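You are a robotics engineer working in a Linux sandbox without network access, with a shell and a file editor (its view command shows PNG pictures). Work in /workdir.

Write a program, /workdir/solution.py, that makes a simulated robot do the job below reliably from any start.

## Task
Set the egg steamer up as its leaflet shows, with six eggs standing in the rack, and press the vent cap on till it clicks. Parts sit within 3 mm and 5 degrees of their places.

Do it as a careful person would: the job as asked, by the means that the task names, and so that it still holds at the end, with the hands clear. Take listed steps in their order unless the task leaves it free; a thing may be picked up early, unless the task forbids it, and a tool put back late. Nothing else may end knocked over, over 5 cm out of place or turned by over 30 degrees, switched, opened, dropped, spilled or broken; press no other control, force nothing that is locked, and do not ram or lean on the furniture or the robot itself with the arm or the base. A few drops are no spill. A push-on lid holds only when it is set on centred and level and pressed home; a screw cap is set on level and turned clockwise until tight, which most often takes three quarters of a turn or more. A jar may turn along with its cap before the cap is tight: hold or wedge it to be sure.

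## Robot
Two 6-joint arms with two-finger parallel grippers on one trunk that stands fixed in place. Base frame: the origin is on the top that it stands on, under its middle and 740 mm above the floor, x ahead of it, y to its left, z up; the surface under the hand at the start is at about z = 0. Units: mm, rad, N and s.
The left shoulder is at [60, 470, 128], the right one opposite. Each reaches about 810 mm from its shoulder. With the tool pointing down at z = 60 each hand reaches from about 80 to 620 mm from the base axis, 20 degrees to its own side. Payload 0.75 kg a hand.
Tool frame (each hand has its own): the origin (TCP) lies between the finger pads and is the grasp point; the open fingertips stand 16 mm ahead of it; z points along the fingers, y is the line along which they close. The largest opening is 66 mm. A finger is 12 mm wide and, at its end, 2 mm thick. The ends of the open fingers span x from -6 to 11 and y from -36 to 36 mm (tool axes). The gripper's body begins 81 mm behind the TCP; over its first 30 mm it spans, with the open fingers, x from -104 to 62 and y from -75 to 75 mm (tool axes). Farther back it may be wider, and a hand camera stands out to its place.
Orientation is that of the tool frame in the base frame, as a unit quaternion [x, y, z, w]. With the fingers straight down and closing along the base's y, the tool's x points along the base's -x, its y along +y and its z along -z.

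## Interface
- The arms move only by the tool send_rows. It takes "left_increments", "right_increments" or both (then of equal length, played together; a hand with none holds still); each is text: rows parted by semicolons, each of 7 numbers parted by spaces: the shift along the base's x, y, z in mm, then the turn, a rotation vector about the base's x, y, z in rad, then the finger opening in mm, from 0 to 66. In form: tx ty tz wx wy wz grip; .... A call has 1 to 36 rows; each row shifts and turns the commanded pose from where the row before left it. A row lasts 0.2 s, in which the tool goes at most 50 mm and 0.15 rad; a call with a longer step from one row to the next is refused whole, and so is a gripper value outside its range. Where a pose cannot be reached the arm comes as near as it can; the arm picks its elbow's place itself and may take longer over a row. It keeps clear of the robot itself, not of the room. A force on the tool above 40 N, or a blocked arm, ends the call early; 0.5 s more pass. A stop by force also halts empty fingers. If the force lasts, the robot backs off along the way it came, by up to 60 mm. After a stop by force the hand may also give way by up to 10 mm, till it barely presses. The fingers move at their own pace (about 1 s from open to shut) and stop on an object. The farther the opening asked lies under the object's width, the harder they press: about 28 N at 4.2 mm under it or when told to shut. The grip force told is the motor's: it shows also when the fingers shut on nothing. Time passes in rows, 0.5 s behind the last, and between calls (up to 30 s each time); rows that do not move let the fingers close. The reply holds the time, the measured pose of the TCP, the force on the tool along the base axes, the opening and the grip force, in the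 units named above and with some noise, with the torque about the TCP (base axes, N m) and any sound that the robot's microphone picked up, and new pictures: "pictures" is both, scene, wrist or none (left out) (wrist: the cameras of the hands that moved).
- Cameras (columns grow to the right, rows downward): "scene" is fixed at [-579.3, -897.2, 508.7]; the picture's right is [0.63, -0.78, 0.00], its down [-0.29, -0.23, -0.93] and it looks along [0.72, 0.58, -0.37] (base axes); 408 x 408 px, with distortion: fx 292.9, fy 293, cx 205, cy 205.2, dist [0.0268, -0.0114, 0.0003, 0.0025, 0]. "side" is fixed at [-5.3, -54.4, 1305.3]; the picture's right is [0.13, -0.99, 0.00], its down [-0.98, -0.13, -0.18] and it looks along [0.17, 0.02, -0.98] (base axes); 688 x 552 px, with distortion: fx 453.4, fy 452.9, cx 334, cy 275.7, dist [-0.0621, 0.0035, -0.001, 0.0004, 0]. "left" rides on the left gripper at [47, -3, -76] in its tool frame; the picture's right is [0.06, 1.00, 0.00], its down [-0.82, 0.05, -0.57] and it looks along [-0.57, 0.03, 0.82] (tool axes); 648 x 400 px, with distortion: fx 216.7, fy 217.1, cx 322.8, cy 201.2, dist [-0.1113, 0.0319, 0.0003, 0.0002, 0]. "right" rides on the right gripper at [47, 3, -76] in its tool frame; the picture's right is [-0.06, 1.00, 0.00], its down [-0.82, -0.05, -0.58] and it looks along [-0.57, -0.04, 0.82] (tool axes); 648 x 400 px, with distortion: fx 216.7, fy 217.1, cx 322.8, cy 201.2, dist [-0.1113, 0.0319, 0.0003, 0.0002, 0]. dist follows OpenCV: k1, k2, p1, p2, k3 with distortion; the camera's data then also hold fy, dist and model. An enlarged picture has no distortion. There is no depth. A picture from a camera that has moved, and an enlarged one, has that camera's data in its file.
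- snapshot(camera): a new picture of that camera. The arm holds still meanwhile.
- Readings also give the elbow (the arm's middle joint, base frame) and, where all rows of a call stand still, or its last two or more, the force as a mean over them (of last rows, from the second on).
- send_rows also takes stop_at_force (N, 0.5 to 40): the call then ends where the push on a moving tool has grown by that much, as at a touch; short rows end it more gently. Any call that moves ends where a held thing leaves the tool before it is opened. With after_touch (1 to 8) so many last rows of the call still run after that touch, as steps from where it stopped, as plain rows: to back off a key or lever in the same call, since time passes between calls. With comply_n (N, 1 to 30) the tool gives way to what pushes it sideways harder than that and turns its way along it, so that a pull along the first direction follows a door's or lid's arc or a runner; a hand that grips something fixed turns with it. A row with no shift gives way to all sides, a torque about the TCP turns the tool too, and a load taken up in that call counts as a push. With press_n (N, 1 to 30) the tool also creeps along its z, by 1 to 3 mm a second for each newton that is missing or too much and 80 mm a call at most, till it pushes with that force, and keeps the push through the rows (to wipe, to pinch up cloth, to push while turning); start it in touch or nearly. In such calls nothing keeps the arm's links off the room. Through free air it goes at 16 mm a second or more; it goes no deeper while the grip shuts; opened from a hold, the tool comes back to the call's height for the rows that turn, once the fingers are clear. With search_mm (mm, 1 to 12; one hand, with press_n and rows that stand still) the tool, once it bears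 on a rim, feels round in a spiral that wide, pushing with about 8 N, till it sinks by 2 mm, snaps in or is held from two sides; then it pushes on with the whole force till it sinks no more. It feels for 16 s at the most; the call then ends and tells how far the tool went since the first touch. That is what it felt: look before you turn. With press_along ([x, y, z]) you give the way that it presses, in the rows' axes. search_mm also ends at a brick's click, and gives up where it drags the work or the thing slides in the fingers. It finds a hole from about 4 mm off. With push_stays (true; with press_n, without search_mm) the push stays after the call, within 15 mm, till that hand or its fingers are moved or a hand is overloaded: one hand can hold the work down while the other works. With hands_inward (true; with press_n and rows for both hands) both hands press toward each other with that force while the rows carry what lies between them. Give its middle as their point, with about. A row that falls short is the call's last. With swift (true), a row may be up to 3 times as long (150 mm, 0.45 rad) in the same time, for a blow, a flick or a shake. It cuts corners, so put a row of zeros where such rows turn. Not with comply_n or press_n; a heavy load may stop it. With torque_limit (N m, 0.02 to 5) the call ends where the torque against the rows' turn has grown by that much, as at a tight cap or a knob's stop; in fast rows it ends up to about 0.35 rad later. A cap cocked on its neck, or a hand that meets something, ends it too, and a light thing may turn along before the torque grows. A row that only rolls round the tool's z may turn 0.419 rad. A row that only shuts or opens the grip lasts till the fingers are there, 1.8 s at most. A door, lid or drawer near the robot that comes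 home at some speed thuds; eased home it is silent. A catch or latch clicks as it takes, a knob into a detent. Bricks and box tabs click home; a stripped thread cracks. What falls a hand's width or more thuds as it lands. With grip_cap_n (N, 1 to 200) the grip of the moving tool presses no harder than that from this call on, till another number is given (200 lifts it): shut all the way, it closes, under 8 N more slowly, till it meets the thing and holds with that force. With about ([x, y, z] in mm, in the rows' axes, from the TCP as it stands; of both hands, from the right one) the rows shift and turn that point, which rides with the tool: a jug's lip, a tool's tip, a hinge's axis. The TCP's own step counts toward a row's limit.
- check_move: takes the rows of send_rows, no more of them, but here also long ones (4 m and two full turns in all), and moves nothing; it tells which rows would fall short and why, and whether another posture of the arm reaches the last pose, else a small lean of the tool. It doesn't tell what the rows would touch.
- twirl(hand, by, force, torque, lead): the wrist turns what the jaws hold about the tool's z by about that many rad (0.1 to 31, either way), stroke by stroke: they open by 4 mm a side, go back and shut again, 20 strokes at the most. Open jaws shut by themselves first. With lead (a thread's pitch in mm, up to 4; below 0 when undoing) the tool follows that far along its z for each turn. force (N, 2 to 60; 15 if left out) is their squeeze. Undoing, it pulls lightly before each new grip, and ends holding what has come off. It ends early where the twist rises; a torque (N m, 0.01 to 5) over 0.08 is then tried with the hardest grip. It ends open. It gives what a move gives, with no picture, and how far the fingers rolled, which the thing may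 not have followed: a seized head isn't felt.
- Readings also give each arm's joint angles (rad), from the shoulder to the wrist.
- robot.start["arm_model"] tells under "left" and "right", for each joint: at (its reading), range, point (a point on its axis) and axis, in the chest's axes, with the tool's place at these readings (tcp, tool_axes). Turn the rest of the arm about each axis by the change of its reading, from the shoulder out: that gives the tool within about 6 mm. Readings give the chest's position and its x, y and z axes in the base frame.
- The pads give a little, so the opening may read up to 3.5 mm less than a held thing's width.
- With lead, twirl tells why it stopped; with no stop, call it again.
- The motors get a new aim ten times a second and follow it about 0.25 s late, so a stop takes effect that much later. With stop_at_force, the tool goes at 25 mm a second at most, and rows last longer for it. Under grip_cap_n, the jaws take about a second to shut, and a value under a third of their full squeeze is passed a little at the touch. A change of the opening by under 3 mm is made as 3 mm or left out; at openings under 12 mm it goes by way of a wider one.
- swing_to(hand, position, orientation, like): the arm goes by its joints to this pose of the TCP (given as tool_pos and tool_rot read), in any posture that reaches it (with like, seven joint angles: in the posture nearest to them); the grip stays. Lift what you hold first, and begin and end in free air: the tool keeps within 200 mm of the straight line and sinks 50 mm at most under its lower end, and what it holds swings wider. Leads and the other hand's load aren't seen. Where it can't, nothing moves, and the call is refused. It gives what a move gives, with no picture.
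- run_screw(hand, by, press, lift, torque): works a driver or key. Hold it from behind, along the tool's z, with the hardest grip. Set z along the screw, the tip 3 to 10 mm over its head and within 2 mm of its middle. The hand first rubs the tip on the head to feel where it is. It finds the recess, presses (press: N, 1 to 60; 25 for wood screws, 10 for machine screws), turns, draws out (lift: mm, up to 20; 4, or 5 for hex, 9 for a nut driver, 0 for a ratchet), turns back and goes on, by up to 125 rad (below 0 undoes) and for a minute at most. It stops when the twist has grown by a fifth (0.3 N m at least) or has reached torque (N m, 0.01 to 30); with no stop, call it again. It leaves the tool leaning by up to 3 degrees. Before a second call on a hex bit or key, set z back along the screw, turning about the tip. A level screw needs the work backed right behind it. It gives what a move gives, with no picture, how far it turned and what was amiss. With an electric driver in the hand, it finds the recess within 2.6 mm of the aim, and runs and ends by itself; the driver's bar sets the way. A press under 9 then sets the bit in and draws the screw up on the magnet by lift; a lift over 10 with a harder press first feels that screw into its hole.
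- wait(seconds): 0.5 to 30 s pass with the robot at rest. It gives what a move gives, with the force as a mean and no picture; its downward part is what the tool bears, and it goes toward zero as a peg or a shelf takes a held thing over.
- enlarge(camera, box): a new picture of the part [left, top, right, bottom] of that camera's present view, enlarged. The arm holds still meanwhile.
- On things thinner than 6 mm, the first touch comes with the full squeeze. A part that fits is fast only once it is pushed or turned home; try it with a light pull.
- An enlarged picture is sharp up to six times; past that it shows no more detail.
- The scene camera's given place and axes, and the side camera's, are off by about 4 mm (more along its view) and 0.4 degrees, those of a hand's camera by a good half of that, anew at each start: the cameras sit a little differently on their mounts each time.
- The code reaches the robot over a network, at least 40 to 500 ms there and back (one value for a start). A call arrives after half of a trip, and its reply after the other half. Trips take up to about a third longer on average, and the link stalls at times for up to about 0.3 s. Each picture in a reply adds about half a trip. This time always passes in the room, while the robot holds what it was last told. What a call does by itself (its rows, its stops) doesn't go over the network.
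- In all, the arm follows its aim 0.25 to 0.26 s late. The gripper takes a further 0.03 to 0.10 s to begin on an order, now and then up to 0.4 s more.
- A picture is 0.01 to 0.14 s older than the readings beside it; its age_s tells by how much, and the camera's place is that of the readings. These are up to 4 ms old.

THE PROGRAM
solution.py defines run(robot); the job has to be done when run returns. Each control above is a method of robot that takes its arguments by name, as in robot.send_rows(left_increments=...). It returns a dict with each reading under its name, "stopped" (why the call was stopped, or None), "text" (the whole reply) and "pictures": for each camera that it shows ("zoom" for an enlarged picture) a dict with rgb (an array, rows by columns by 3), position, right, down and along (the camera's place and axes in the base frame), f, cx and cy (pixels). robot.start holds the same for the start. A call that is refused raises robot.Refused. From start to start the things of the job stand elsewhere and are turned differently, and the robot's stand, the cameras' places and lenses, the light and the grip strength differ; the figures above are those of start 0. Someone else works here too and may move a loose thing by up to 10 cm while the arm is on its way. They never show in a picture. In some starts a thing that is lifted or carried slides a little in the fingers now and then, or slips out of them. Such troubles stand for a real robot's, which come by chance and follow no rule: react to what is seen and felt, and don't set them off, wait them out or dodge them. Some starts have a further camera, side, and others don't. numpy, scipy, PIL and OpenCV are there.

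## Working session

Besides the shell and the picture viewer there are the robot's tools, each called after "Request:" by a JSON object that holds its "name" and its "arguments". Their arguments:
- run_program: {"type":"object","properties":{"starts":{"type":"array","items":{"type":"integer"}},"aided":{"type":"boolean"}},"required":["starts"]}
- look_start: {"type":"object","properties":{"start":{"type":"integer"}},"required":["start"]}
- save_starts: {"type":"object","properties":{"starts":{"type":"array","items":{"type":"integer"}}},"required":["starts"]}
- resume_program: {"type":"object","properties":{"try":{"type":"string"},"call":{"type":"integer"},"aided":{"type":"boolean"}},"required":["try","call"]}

Start 0 reads:
t: 0.0
left_tool_pos: [395.6, 470.6, 203.4]
left_tool_rot: [0.001, 1.0, 0.001, -0.007]
left_contact_force: [0.1, -0.7, 0.1]
left_torque: [-0.01, -0.01, 0.01]
left_width: 66.0
left_grasp_force: 0.2
left_joint angles: [0.0, -0.066, 0.0, 1.731, -0.002, 1.492, -0.003]
left_elbow: [99.9, 469.9, 431.2]
right_tool_pos: [395.2, -470.4, 203.2]
right_tool_rot: [-0.001, 1.0, -0.001, -0.008]
right_contact_force: [0.0, 1.2, 0.6]
right_torque: [0.0, -0.02, 0.03]
right_width: 66.0
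right_grasp_force: 0.0
right_joint angles: [0.0, -0.066, 0.0, 1.731, -0.002, 1.492, -0.002]
right_elbow: [100.0, -469.7, 431.1]
chest position: [-0.1, -0.1, 128.0]
chest axes: [[1.0, 0.0, 0.0], [0.0, 1.0, 0.0], [0.0, 0.0, 1.0]]
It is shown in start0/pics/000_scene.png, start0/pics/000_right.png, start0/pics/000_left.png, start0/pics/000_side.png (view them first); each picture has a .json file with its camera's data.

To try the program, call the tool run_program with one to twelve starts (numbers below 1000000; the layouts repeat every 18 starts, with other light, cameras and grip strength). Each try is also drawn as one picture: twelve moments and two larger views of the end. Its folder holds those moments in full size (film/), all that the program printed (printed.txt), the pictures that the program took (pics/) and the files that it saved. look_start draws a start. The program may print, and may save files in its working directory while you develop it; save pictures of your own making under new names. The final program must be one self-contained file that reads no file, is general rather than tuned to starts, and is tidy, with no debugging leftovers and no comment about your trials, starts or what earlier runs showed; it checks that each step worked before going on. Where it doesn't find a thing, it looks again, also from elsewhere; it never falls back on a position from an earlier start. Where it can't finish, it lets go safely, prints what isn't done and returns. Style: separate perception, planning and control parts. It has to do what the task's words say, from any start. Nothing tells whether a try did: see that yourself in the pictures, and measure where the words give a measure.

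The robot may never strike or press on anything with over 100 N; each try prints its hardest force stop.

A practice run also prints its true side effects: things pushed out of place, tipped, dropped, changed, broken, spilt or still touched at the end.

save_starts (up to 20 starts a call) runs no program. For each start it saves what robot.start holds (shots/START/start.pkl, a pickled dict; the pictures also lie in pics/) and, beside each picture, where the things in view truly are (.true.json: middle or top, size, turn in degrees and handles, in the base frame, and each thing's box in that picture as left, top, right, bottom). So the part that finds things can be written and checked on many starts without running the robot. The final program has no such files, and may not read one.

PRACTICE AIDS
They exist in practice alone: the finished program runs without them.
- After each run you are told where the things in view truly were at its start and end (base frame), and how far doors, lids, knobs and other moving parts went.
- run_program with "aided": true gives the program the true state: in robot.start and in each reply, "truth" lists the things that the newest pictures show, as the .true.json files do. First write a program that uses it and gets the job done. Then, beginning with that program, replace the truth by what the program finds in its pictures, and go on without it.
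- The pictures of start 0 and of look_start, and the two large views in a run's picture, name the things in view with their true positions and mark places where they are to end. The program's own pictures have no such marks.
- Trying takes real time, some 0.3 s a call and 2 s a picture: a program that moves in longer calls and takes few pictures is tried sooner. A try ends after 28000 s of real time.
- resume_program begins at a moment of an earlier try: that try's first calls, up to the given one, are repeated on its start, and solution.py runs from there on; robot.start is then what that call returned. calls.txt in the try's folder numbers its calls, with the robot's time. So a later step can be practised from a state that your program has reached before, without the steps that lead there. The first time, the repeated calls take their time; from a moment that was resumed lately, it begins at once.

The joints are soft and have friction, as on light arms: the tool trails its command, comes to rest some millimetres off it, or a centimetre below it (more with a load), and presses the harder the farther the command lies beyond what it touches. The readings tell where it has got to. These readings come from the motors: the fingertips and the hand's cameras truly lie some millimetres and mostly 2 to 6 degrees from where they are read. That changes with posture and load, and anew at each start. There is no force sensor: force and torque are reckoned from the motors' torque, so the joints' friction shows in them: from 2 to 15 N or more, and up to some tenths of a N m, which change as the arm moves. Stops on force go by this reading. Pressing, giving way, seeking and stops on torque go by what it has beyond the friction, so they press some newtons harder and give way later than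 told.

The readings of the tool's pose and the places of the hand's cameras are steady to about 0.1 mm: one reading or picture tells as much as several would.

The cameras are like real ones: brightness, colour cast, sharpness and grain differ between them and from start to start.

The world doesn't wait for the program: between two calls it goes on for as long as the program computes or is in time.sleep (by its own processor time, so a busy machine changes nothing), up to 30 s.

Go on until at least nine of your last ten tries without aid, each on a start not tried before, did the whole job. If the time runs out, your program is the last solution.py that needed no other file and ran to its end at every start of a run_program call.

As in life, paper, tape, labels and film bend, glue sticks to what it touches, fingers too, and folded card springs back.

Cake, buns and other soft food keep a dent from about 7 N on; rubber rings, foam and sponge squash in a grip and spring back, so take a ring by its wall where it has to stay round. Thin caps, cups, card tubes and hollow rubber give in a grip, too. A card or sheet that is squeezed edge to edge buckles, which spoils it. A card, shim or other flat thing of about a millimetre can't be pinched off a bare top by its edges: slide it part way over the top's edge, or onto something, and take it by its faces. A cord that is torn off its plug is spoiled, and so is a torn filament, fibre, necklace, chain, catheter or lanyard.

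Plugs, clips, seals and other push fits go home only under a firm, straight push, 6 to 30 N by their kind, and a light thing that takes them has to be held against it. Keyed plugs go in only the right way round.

```bash
cd /workdir; ls -laR . | head -50; cat start0/pics/*.json; nproc; free -g; python3 -c "import cv2, scipy, numpy; print(cv2.__version__, scipy.__version__, numpy.__version__)"; pip list 2>/dev/null
```

```text
.:
total 16
drwxr-xr-x  4 agent agent 4096 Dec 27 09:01 .
drwxr-xr-x 22 root  root  4096 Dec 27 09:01 ..
drwxr-xr-x  2 agent agent 4096 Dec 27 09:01 pics
drwxr-xr-x  3 agent agent 4096 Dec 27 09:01 start0

./pics:
total 8
drwxr-xr-x 2 agent agent 4096 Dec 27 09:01 .
drwxr-xr-x 4 agent agent 4096 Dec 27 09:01 ..

./start0:
total 12
drwxr-xr-x 3 agent agent 4096 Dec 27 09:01 .
drwxr-xr-x 4 agent agent 4096 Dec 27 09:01 ..
drwxr-xr-x 2 agent agent 4096 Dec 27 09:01 pics

./start0/pics:
total 1472
drwxr-xr-x 2 agent agent   4096 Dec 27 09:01 .
drwxr-xr-x 3 agent agent   4096 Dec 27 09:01 ..
-rw-r--r-- 1 agent agent    273 Jan  1  1970 000_left.json
-rw-r--r-- 1 agent agent 408117 Jan  1  1970 000_left.png
-rw-r--r-- 1 agent agent    275 Jan  1  1970 000_right.json
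-rw-r--r-- 1 agent agent 324886 Jan  1  1970 000_right.png
-rw-r--r-- 1 agent agent    272 Jan  1  1970 000_scene.json
-rw-r--r-- 1 agent agent 216704 Jan  1  1970 000_scene.png
-rw-r--r-- 1 agent agent    273 Jan  1  1970 000_side.json
-rw-r--r-- 1 agent agent 526009 Jan  1  1970 000_side.png
{"position": [349.8, 467.5, 279.5], "right": [-0.0579, 0.9983, 0.0027], "down": [0.8255, 0.0463, 0.5625], "along": [0.5615, 0.0348, -0.8267], "f": 216.7, "cx": 322.8, "cy": 201.2, "fy": 217.1, "dist": [-0.1113, 0.0319, 0.0003, 0.0002, 0], "model": "radial", "age_s": 0.116}{"position": [348.4, -466.9, 279.7], "right": [0.0586, 0.9983, -0.0033], "down": [0.826, -0.0467, 0.5618], "along": [0.5607, -0.0357, -0.8273], "f": 216.7, "cx": 322.8, "cy": 201.2, "fy": 217.1, "dist": [-0.1113, 0.0319, 0.0003, 0.0002, 0], "model": "radial", "age_s": 0.138}{"position": [-579.3, -897.2, 508.7], "right": [0.6258, -0.78, 0.0], "down": [-0.292, -0.2343, -0.9273], "along": [0.7233, 0.5803, -0.3743], "f": 292.9, "cx": 205.0, "cy": 205.2, "fy": 293.0, "dist": [0.0268, -0.0114, 0.0003, 0.0025, 0], "model": "radial", "age_s": 0.122}{"position": [-5.3, -54.4, 1305.3], "right": [0.1274, -0.9918, 0.0], "down": [-0.9765, -0.1255, -0.1751], "along": [0.1737, 0.0223, -0.9845], "f": 453.4, "cx": 334.0, "cy": 275.7, "fy": 452.9, "dist": [-0.0621, 0.0035, -0.001, 0.0004, 0], "model": "radial", "age_s": 0.121}2
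               total        used        free      shared  buff/cache   available
Mem:               3           0           3           0           0           3
Swap:              0           0           0
4.12.0 1.16.1 2.3.5
```

View /workdir/start0/pics/000_scene.png

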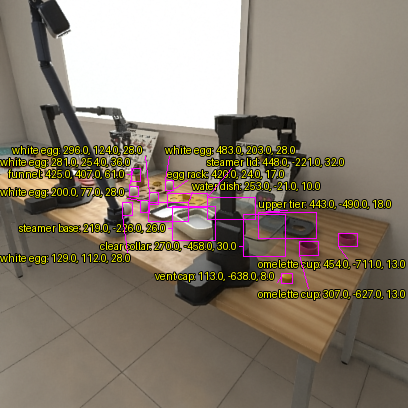

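View /workdir/start0/pics/000_side.png

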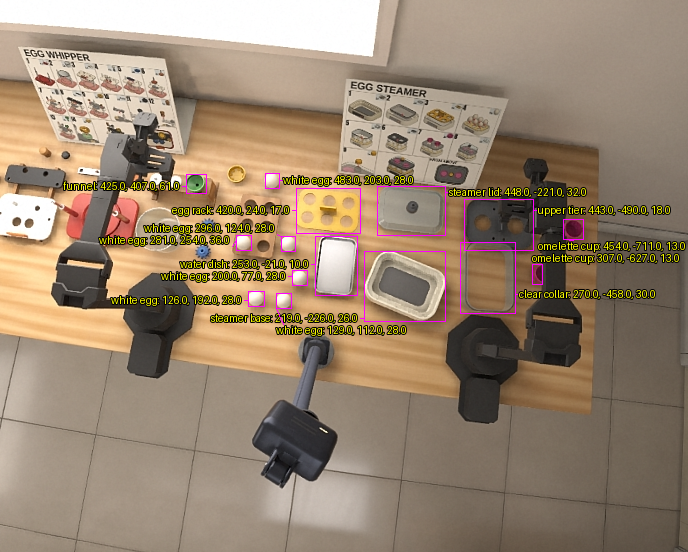

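View /workdir/start0/pics/000_left.png

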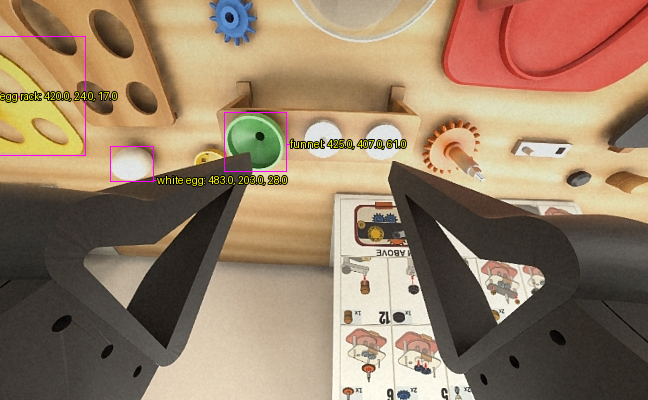

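View /workdir/start0/pics/000_right.png

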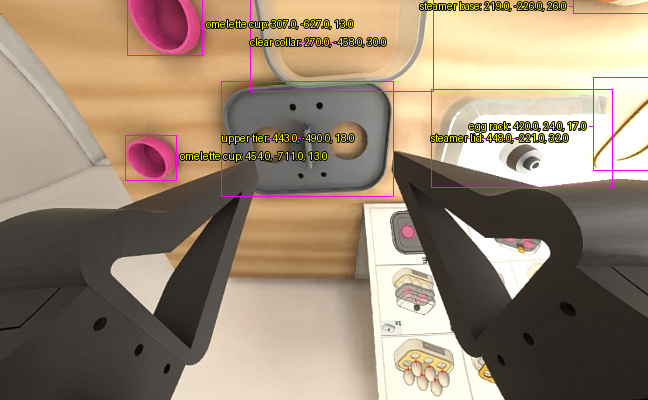

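Request:
{"name": "save_starts", "arguments": {"starts": [0,1,2,3,4,5,6,7,8,9,10,11,12,13,14,15,16,17]}}

```text
shots/0: start.pkl, pics/000_scene.true.json, pics/000_right.true.json, pics/000_left.true.json, pics/000_side.true.json
shots/1: start.pkl, pics/000_scene.true.json, pics/000_right.true.json, pics/000_left.true.json, pics/000_side.true.json
shots/2: start.pkl, pics/000_scene.true.json, pics/000_right.true.json, pics/000_left.true.json, pics/000_side.true.json
shots/3: start.pkl, pics/000_scene.true.json, pics/000_right.true.json, pics/000_left.true.json, pics/000_side.true.json
shots/4: start.pkl, pics/000_scene.true.json, pics/000_right.true.json, pics/000_left.true.json, pics/000_side.true.json
shots/5: start.pkl, pics/000_scene.true.json, pics/000_right.true.json, pics/000_left.true.json, pics/000_side.true.json
shots/6: start.pkl, pics/000_scene.true.json, pics/000_right.true.json, pics/000_left.true.json, pics/000_side.true.json
shots/7: start.pkl, pics/000_scene.true.json, pics/000_right.true.json, pics/000_left.true.json, pics/000_side.true.json
shots/8: start.pkl, pics/000_scene.true.json, pics/000_right.true.json, pics/000_left.true.json, pics/000_side.true.json
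shots/9: start.pkl, pics/000_scene.true.json, pics/000_right.true.json, pics/000_left.true.json, pics/000_side.true.json
shots/10: start.pkl, pics/000_scene.true.json, pics/000_right.true.json, pics/000_left.true.json, pics/000_side.true.json
shots/11: start.pkl, pics/000_scene.true.json, pics/000_right.true.json, pics/000_left.true.json, pics/000_side.true.json
shots/12: start.pkl, pics/000_scene.true.json, pics/000_right.true.json, pics/000_left.true.json, pics/000_side.true.json
shots/13: start.pkl, pics/000_scene.true.json, pics/000_right.true.json, pics/000_left.true.json, pics/000_side.true.json
shots/14: start.pkl, pics/000_scene.true.json, pics/000_right.true.json, pics/000_left.true.json, pics/000_side.true.json
shots/15: start.pkl, pics/000_scene.true.json, pics/000_right.true.json, pics/000_left.true.json, pics/000_side.true.json
shots/16: start.pkl, pics/000_scene.true.json, pics/000_right.true.json, pics/000_left.true.json, pics/000_side.true.json
shots/17: start.pkl, pics/000_scene.true.json, pics/000_right.true.json, pics/000_left.true.json, pics/000_side.true.json
```

```bash
cd /workdir; cat > solution.py <<'E'
import pickle
def run(robot):
    print({k:(v if k not in('pictures',) else list(v)) for k,v in robot.start.items()})
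    print(dir(robot))
    r=robot.enlarge(camera='side', box=[335,70,515,200])
    print(r['text'])
    r=robot.enlarge(camera='side', box=[340,80,430,150])
    r=robot.enlarge(camera='side', box=[420,85,510,155])
    r=robot.enlarge(camera='side', box=[340,125,430,195])
    r=robot.enlarge(camera='side', box=[410,130,500,200])
    r=robot.enlarge(camera='side', box=[290,180,450,330])
    r=robot.enlarge(camera='side', box=[440,180,600,330])
    r=robot.enlarge(camera='side', box=[180,160,340,320])
    print({k:v for k,v in r['pictures']['zoom'].items() if k!='rgb'}, r['pictures']['zoom']['rgb'].shape)
E
```

```text
(no output)
```

Request:
{"name": "run_program", "arguments": {"starts": [0], "aided": true}}

```text
start 0: the program ran to its end; ended at 1 s after 8 calls; force stops 0; side effects: none; picture: runs/002_start0/film.png
truly, at the start (base frame, mm): steamer base middle [219.0, -226.0, 26.0], turned 75.0 degrees; water dish middle [253.0, -21.0, 10.0], turned -179.0 degrees; egg rack middle [420.0, 24.0, 17.0], turned -89.0 degrees; clear collar middle [270.0, -458.0, 30.0], turned 4.0 degrees; upper tier middle [443.0, -490.0, 18.0], turned -88.0 degrees; omelette cup middle [454.0, -711.0, 13.0], turned -17.0 degrees; omelette cup middle [307.0, -627.0, 13.0], turned -129.0 degrees; steamer lid middle [448.0, -221.0, 32.0], turned -88.0 degrees; white egg middle [281.0, 254.0, 36.0], turned 0.0 degrees; white egg middle [126.0, 192.0, 28.0], turned 103.0 degrees; white egg middle [483.0, 203.0, 28.0], turned -133.0 degrees; white egg middle [200.0, 77.0, 28.0], turned 175.0 degrees; white egg middle [296.0, 124.0, 28.0], turned 8.0 degrees; white egg middle [129.0, 112.0, 28.0], turned -76.0 degrees; vent cap middle [113.0, -638.0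, 8.0], turned 142.0 degrees; funnel middle [425.0, 407.0, 61.0], turned -90.0 degrees
truly, at the end (base frame, mm): steamer base middle [219.0, -226.0, 26.0], turned 75.0 degrees; water dish middle [253.0, -21.0, 10.0], turned -179.0 degrees; egg rack middle [420.0, 24.0, 17.0], turned -89.0 degrees; clear collar middle [270.0, -458.0, 30.0], turned 4.0 degrees; upper tier middle [443.0, -490.0, 18.0], turned -88.0 degrees; omelette cup middle [454.0, -711.0, 13.0], turned -17.0 degrees; omelette cup middle [307.0, -627.0, 13.0], turned -129.0 degrees; steamer lid middle [448.0, -221.0, 32.0], turned -88.0 degrees; white egg middle [281.0, 254.0, 36.0], turned 0.0 degrees; white egg middle [126.0, 192.0, 28.0], turned 103.0 degrees; white egg middle [483.0, 203.0, 28.0], turned -133.0 degrees; white egg middle [200.0, 77.0, 28.0], turned 175.0 degrees; white egg middle [296.0, 124.0, 28.0], turned 8.0 degrees; white egg middle [129.0, 112.0, 28.0], turned -76.0 degrees; vent cap middle [113.0, -638.0, 8.0], turned 142.0 degrees; funnel middle [425.0, 407.0, 61.0], turned -90.0 degrees
6.0], 'yaw': 142.0, 'tilt': 0, 'foot_top_z': [0.0, 16.0]}, {'name': 'funnel', 'centre': [425.0, 407.0, 61.0], 'size': [54.0, 54.0, 66.0], 'yaw': -90.0, 'tilt': 0, 'foot_top_z': [28.0, 94.0]}], 'pictures': ['scene', 'right', 'left', 'side'], 'arm_model': {'left': {'at': [-0.00052, -0.06597, 0.0, 1.73102, -0.00227, 1.49156, -0.00297], 'range': [[-3.05433, 3.05433], [-1.81514, 1.22173], [0.0, 0.0], [0.03491, 3.10669], [-3.05433, 3.05433], [-1.8326, 2.19911], [-3.05433, 3.05433]], 'point': [[60.0, 470.0, -48.0], [60.0, 470.0, 0.0], [60.0, 470.0, 0.0], [99.6, 470.0, 303.3], [298.8, 470.1, 284.5], [398.3, 470.1, 275.1], [396.7, 470.4, 170.3]], 'axis': [[0.0, 0.0, -1.0], [-0.0004, 1.0, 0.0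], [0.0, 0.0, 0.0], [-0.0004, 1.0, 0.0], [-0.9956, -0.0004, 0.0941], [-0.0002, 1.0, 0.0022], [0.015, -0.0022, 0.9999]], 'slides': [False, False, False, False, False, False, False], 'tcp': [395.4, 470.6, 75.4], 'tool_axes': [[-0.9999, 0.0019, 0.0142], [0.0019, 1.0, 0.0022], [-0.0142, 0.0022, -0.9999]]}, 'right': {'at': [0.00087, -0.06632, 0.0, 1.73224, -0.00227, 1.49156, -0.00105], 'range': [[-3.05433, 3.05433], [-1.81514, 1.22173], [0.0, 0.0], [0.03491, 3.10669], [-3.05433, 3.05433], [-1.8326, 2.19911], [-3.05433, 3.05433]], 'point': [[60.0, -470.0, -48.0], [60.0, -470.0, 0.0], [60.0, -470.0, 0.0], [99.5, -470.0, 303.3], [298.6, -469.8, 284.4], [398.2, -469.7, 274.9], [396.5, -470.0, 170.1]], 'axis': [[0.0, 0.0, 1.0], [-0.0009, 1.0, 0.0], [0.0, 0.0, 0.0], [-0.0009, 1.0, 0.0], [0.9955, 0.0009, -0.0948], [-0.0011, 1.0, -0.0023], [-0.0158, -0.0023, -0.9999]], 'slides': [False, False, False, False, False, False, False], 'tcp': [395.1, -470.2, 75.1], 'tool_axes': [[-0.9999, -0.0012, 0.015], [-0.0013, 1.0, -0.0023], [-0.015, -0.0023, -0.9999]]}}}
['Refused', '__class__', '__delattr__', '__dict__', '__dir__', '__doc__', '__eq__', '__firstlineno__', '__format__', '__ge__', '__getattr__', '__getattribute__', '__getstate__', '__gt__', '__hash__', '__init__', '__init_subclass__', '__le__', '__lt__', '__module__', '__ne__', '__new__', '__reduce__', '__reduce_ex__', '__repr__', '__setattr__', '__sizeof__', '__static_attributes__', '__str__', '__subclasshook__', '__weakref__', '_answer', '_n', 'start']
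3.74 times; it has an f, cx and cy of its own
{'position': array([  -5.3,  -54.4, 1305.3]), 'right': array([ 0.1274, -0.9918,  0.    ]), 'down': array([-0.9765, -0.1255, -0.1751]), 'along': array([ 0.1737,  0.0223, -0.9845]), 'f': 1535.0, 'cx': 597.4, 'cy': 396.2, 'age_s': 0.125} (548, 688, 3)
```

```bash
cd /workdir; ls -R runs | head -50; cat runs/002_start0/printed.txt | head -c 6000; cat runs/002_start0/calls.txt; ls shots/*/pics | head -40
```

```text
runs:
002_start0

runs/002_start0:
calls.txt
film
film.png
pics
printed.txt
solution.py

runs/002_start0/film:
00_0s.png
01_0s.png
02_0s.png
03_0s.png
04_0s.png
05_0s.png
06_1s.png
07_1s.png
08_1s.png
09_1s.png
10_1s.png
11_1s.png

runs/002_start0/pics:
000_left.json
000_left.png
000_right.json
000_right.png
000_scene.json
000_scene.png
000_side.json
000_side.png
001_zoom.json
001_zoom.png
002_zoom.json
002_zoom.png
003_zoom.json
003_zoom.png
004_zoom.json
004_zoom.png
005_zoom.json
005_zoom.png
006_zoom.json
006_zoom.png
007_zoom.json
007_zoom.png
008_zoom.json
008_zoom.png
{'stopped': None, 'text': 't: 0.0\nleft_tool_pos: [395.6, 470.6, 203.4]\nleft_tool_rot: [0.001, 1.0, 0.001, -0.007]\nleft_contact_force: [0.1, -0.7, 0.1]\nleft_torque: [-0.01, -0.01, 0.01]\nleft_width: 66.0\nleft_grasp_force: 0.2\nleft_joint angles: [0.0, -0.066, 0.0, 1.731, -0.002, 1.492, -0.003]\nleft_elbow: [99.9, 469.9, 431.2]\nright_tool_pos: [395.2, -470.4, 203.2]\nright_tool_rot: [-0.001, 1.0, -0.001, -0.008]\nright_contact_force: [0.0, 1.2, 0.6]\nright_torque: [0.0, -0.02, 0.03]\nright_width: 66.0\nright_grasp_force: 0.0\nright_joint angles: [0.0, -0.066, 0.0, 1.731, -0.002, 1.492, -0.002]\nright_elbow: [100.0, -469.7, 431.1]\nchest position: [-0.1, -0.1, 128.0]\nchest axes: [[1.0, 0.0, 0.0], [0.0, 1.0, 0.0], [0.0, 0.0, 1.0]]', 't': 0.0,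 'left_tool_pos': [395.6, 470.6, 203.4], 'left_tool_rot': [0.001, 1.0, 0.001, -0.007], 'left_contact_force': [0.1, -0.7, 0.1], 'left_torque': [-0.01, -0.01, 0.01], 'left_width': 66.0, 'left_grasp_force': 0.2, 'left_joint angles': [0.0, -0.066, 0.0, 1.731, -0.002, 1.492, -0.003], 'left_elbow': [99.9, 469.9, 431.2], 'right_tool_pos': [395.2, -470.4, 203.2], 'right_tool_rot': [-0.001, 1.0, -0.001, -0.008], 'right_contact_force': [0.0, 1.2, 0.6], 'right_torque': [0.0, -0.02, 0.03], 'right_width': 66.0, 'right_grasp_force': 0.0, 'right_joint angles': [0.0, -0.066, 0.0, 1.731, -0.002, 1.492, -0.002], 'right_elbow': [100.0, -469.7, 431.1], 'chest position': [-0.1, -0.1, 128.0], 'chest axes': [[1.0, 0.0, 0.0], [0.0, 1.0, 0.0], [0.0, 0.0, 1.0]], 'truth': [{'name': 'steamer base', 'centre': [219.0, -226.0, 26.0], 'size': [214.0, 158.0, 51.0], 'yaw': 75.0, 'tilt': 0, 'foot_top_z': [0.0, 51.0]}, {'name': 'water dish', 'centre': [253.0, -21.0, 10.0], 'size': [169.0, 109.0, 19.0], 'yaw': -179.0, 'tilt': 0, 'foot_top_z': [0.0, 19.0]}, {'name': 'egg rack', 'centre': [420.0, 24.0, 17.0], 'size': [186.0, 126.0, 34.0], 'yaw': -89.0, 'tilt': 0, 'foot_top_z': [0.0, 34.0]}, {'name': 'clear collar', 'centre': [270.0, -458.0, 30.0], 'size': [199.0, 139.0, 60.0], 'yaw': 4.0, 'tilt': 0, 'foot_top_z': [0.0, 60.0]}, {'name': 'upper tier', 'centre': [443.0, -490.0, 18.0], 'size': [203.0, 143.0, 35.0], 'yaw': -88.0, 'tilt': 0, 'foot_top_z': [0.0, 35.0]}, {'name': 'omelette cup', 'centre': [454.0, -711.0, 13.0], 'size': [56.0, 56.0, 26.0], 'yaw': -17.0, 'tilt': 0, 'foot_top_z': [0.0, 26.0]}, {'name': 'omelette cup', 'centre': [307.0, -627.0, 13.0], 'size': [56.0, 56.0, 26.0], 'yaw': -129.0, 'tilt': 0, 'foot_top_z': [0.0, 26.0]}, {'name': 'steamer lid', 'centre': [448.0, -221.0, 32.0], 'size': [194.0,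 134.0, 63.0], 'yaw': -88.0, 'tilt': 0, 'foot_top_z': [0.0, 63.0]}, {'name': 'white egg', 'centre': [281.0, 254.0, 36.0], 'size': [43.0, 43.0, 56.0], 'yaw': 0.0, 'tilt': 0, 'foot_top_z': [8.0, 64.0]}, {'name': 'white egg', 'centre': [126.0, 192.0, 28.0], 'size': [43.0, 43.0, 56.0], 'yaw': 103.0, 'tilt': 0, 'foot_top_z': [0.0, 56.0]}, {'name': 'white egg', 'centre': [483.0, 203.0, 28.0], 'size': [43.0, 43.0, 56.0], 'yaw': -133.0, 'tilt': 0, 'foot_top_z': [0.0, 56.0]}, {'name': 'white egg', 'centre': [200.0, 77.0, 28.0], 'size': [43.0, 43.0, 56.0], 'yaw': 175.0, 'tilt': 0, 'foot_top_z': [0.0, 56.0]}, {'name': 'white egg', 'centre': [296.0, 124.0, 28.0], 'size': [43.0, 43.0, 56.0], 'yaw': 8.0, 'tilt': 0, 'foot_top_z': [0.0, 56.0]}, {'name': 'white egg', 'centre': [129.0, 112.0, 28.0], 'size': [43.0, 43.0, 56.0], 'yaw': -76.0, 'tilt': 0, 'foot_top_z': [0.0, 56.0]}, {'name': 'vent cap', 'centre': [113.0, -638.0, 8.0], 'size': [30.0, 30.0, 16.0], 'yaw': 142.0, 'tilt': 0, 'foot_top_z': [0.0, 16.0]}, {'name': 'funnel', 'centre': [425.0, 407.0, 61.0], 'size': [54.0, 54.0, 66.0], 'yaw': -90.0, 'tilt': 0, 'foot_top_z': [28.0, 94.0]}], 'pictures': ['scene', 'right', 'left', 'side'], 'arm_model': {'left': {'at': [-0.00052, -0.06597, 0.0, 1.73102, -0.00227, 1.49156, -0.00297], 'range': [[-3.05433, 3.05433], [-1.81514, 1.22173], [0.0, 0.0], [0.03491, 3.10669], [-3.05433, 3.05433], [-1.8326, 2.19911], [-3.05433, 3.05433]], 'point': [[60.0, 470.0, -48.0], [60.0, 470.0, 0.0], [60.0, 470.0, 0.0], [99.6, 470.0, 303.3], [298.8, 470.1, 284.5], [398.3, 470.1, 275.1], [396.7, 470.4, 170.3]], 'axis': [[0.0, 0.0, -1.0], [-0.0004, 1.0, 0.0], [0.0, 0.0, 0.0], [-0.0004, 1.0, 0.0], [-0.9956, -0.0004, 0.0941], [-0.0002, 1.0, 0.0022], [0.015, -0.0022, 0.9999]], 'slides': [False, False, False, False, False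, False, False], 'tcp': [395.4, 470.6, 75.4], 'tool_axes': [[-0.9999, 0.0019, 0.0142], [0.0019, 1.0, 0.0022], [-0.0142, 0.0022, -0.9999]]}, 'right': {'at': [0.00087, -0.06632, 0.0, 1.73224, -0.00227, 1.49156, -0.00105], 'range': [[-3.05433, 3.05433], [-1.81514, 1.22173], [0.0, 0.0], [0.03491, 3.10669], [-3.05433, 3.05433], [-1.8326, 2.19911], [-3.05433, 3.05433]], 'point': [[60.0, -470.0, -48.0], [60.0, -470.0, 0.0], [60.0, -470.0, 0.0], [99.5, -470.0, 303.3], [298.6, -469.8, 284.4], [398.2, -469.7, 274.9], [396.5, -470.0, 170.1]], 'axis': [[0.0, 0.0, 1.0], [-0.0009, 1.0, 0.0], [0.0, 0.0, 0.0], [-0.0009, 1.0, 0.0], [0.9955, 0.0009, -0.0948], [-0.0011, 1.0, -0.0023], [-0.0158, -0.0023, -0.9999]], 'slides': [False, False, False, False, False, False, False], 'tcp': [395.1, -470.2, 75.1], 'tool_axes': [[-0.9999, -0.0012, 0.015], [-0.0013, 1.0, -0.0023], [-0.015, -0.0023, -0.9999]]}}}
['Refused', '__class__', '__delattr__', '__dict__', '__dir__', '__doc__', '__eq__', '__firstlineno__', '__format__', '__ge__', '__getattr__', '__getattribute__', '__getstate__', '__gt__', '__hash__', '__init__', '__init_subclass__', '__le__', '__lt__', '__module__', '__ne__', '__new__', '__reduce__', '__reduce_ex__', '__repr__', '__setattr__', '__sizeof__', '__static_attributes__', '__str__', '__subclasshook__', '__weakref__', '_answer', '_n', 'start']
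3.74 times; it has an f, cx and cy of its own
{'position': array([  -5.3,  -54.4, 1305.3]), 'right': array([ 0.1274, -0.9918,  0.    ]), 'down': array([-0.9765, -0.1255, -0.1751]), 'along': array([ 0.1737,  0.0223, -0.9845]), 'f': 1535.0, 'cx': 597.4, 'cy': 396.2, 'age_s': 0.125} (548, 688,1 0.1 s enlarge
2 0.2 s enlarge
3 0.4 s enlarge
4 0.5 s enlarge
5 0.7 s enlarge
6 0.8 s enlarge
7 0.9 s enlarge
8 1.1 s enlarge
shots/0/pics:
000_left.json
000_left.png
000_left.true.json
000_right.json
000_right.png
000_right.true.json
000_scene.json
000_scene.png
000_scene.true.json
000_side.json
000_side.png
000_side.true.json

shots/1/pics:
000_left.json
000_left.png
000_left.true.json
000_right.json
000_right.png
000_right.true.json
000_scene.json
000_scene.png
000_scene.true.json
000_side.json
000_side.png
000_side.true.json

shots/10/pics:
000_left.json
000_left.png
000_left.true.json
000_right.json
000_right.png
000_right.true.json
000_scene.json
000_scene.png
000_scene.true.json
000_side.json
000_side.png
```

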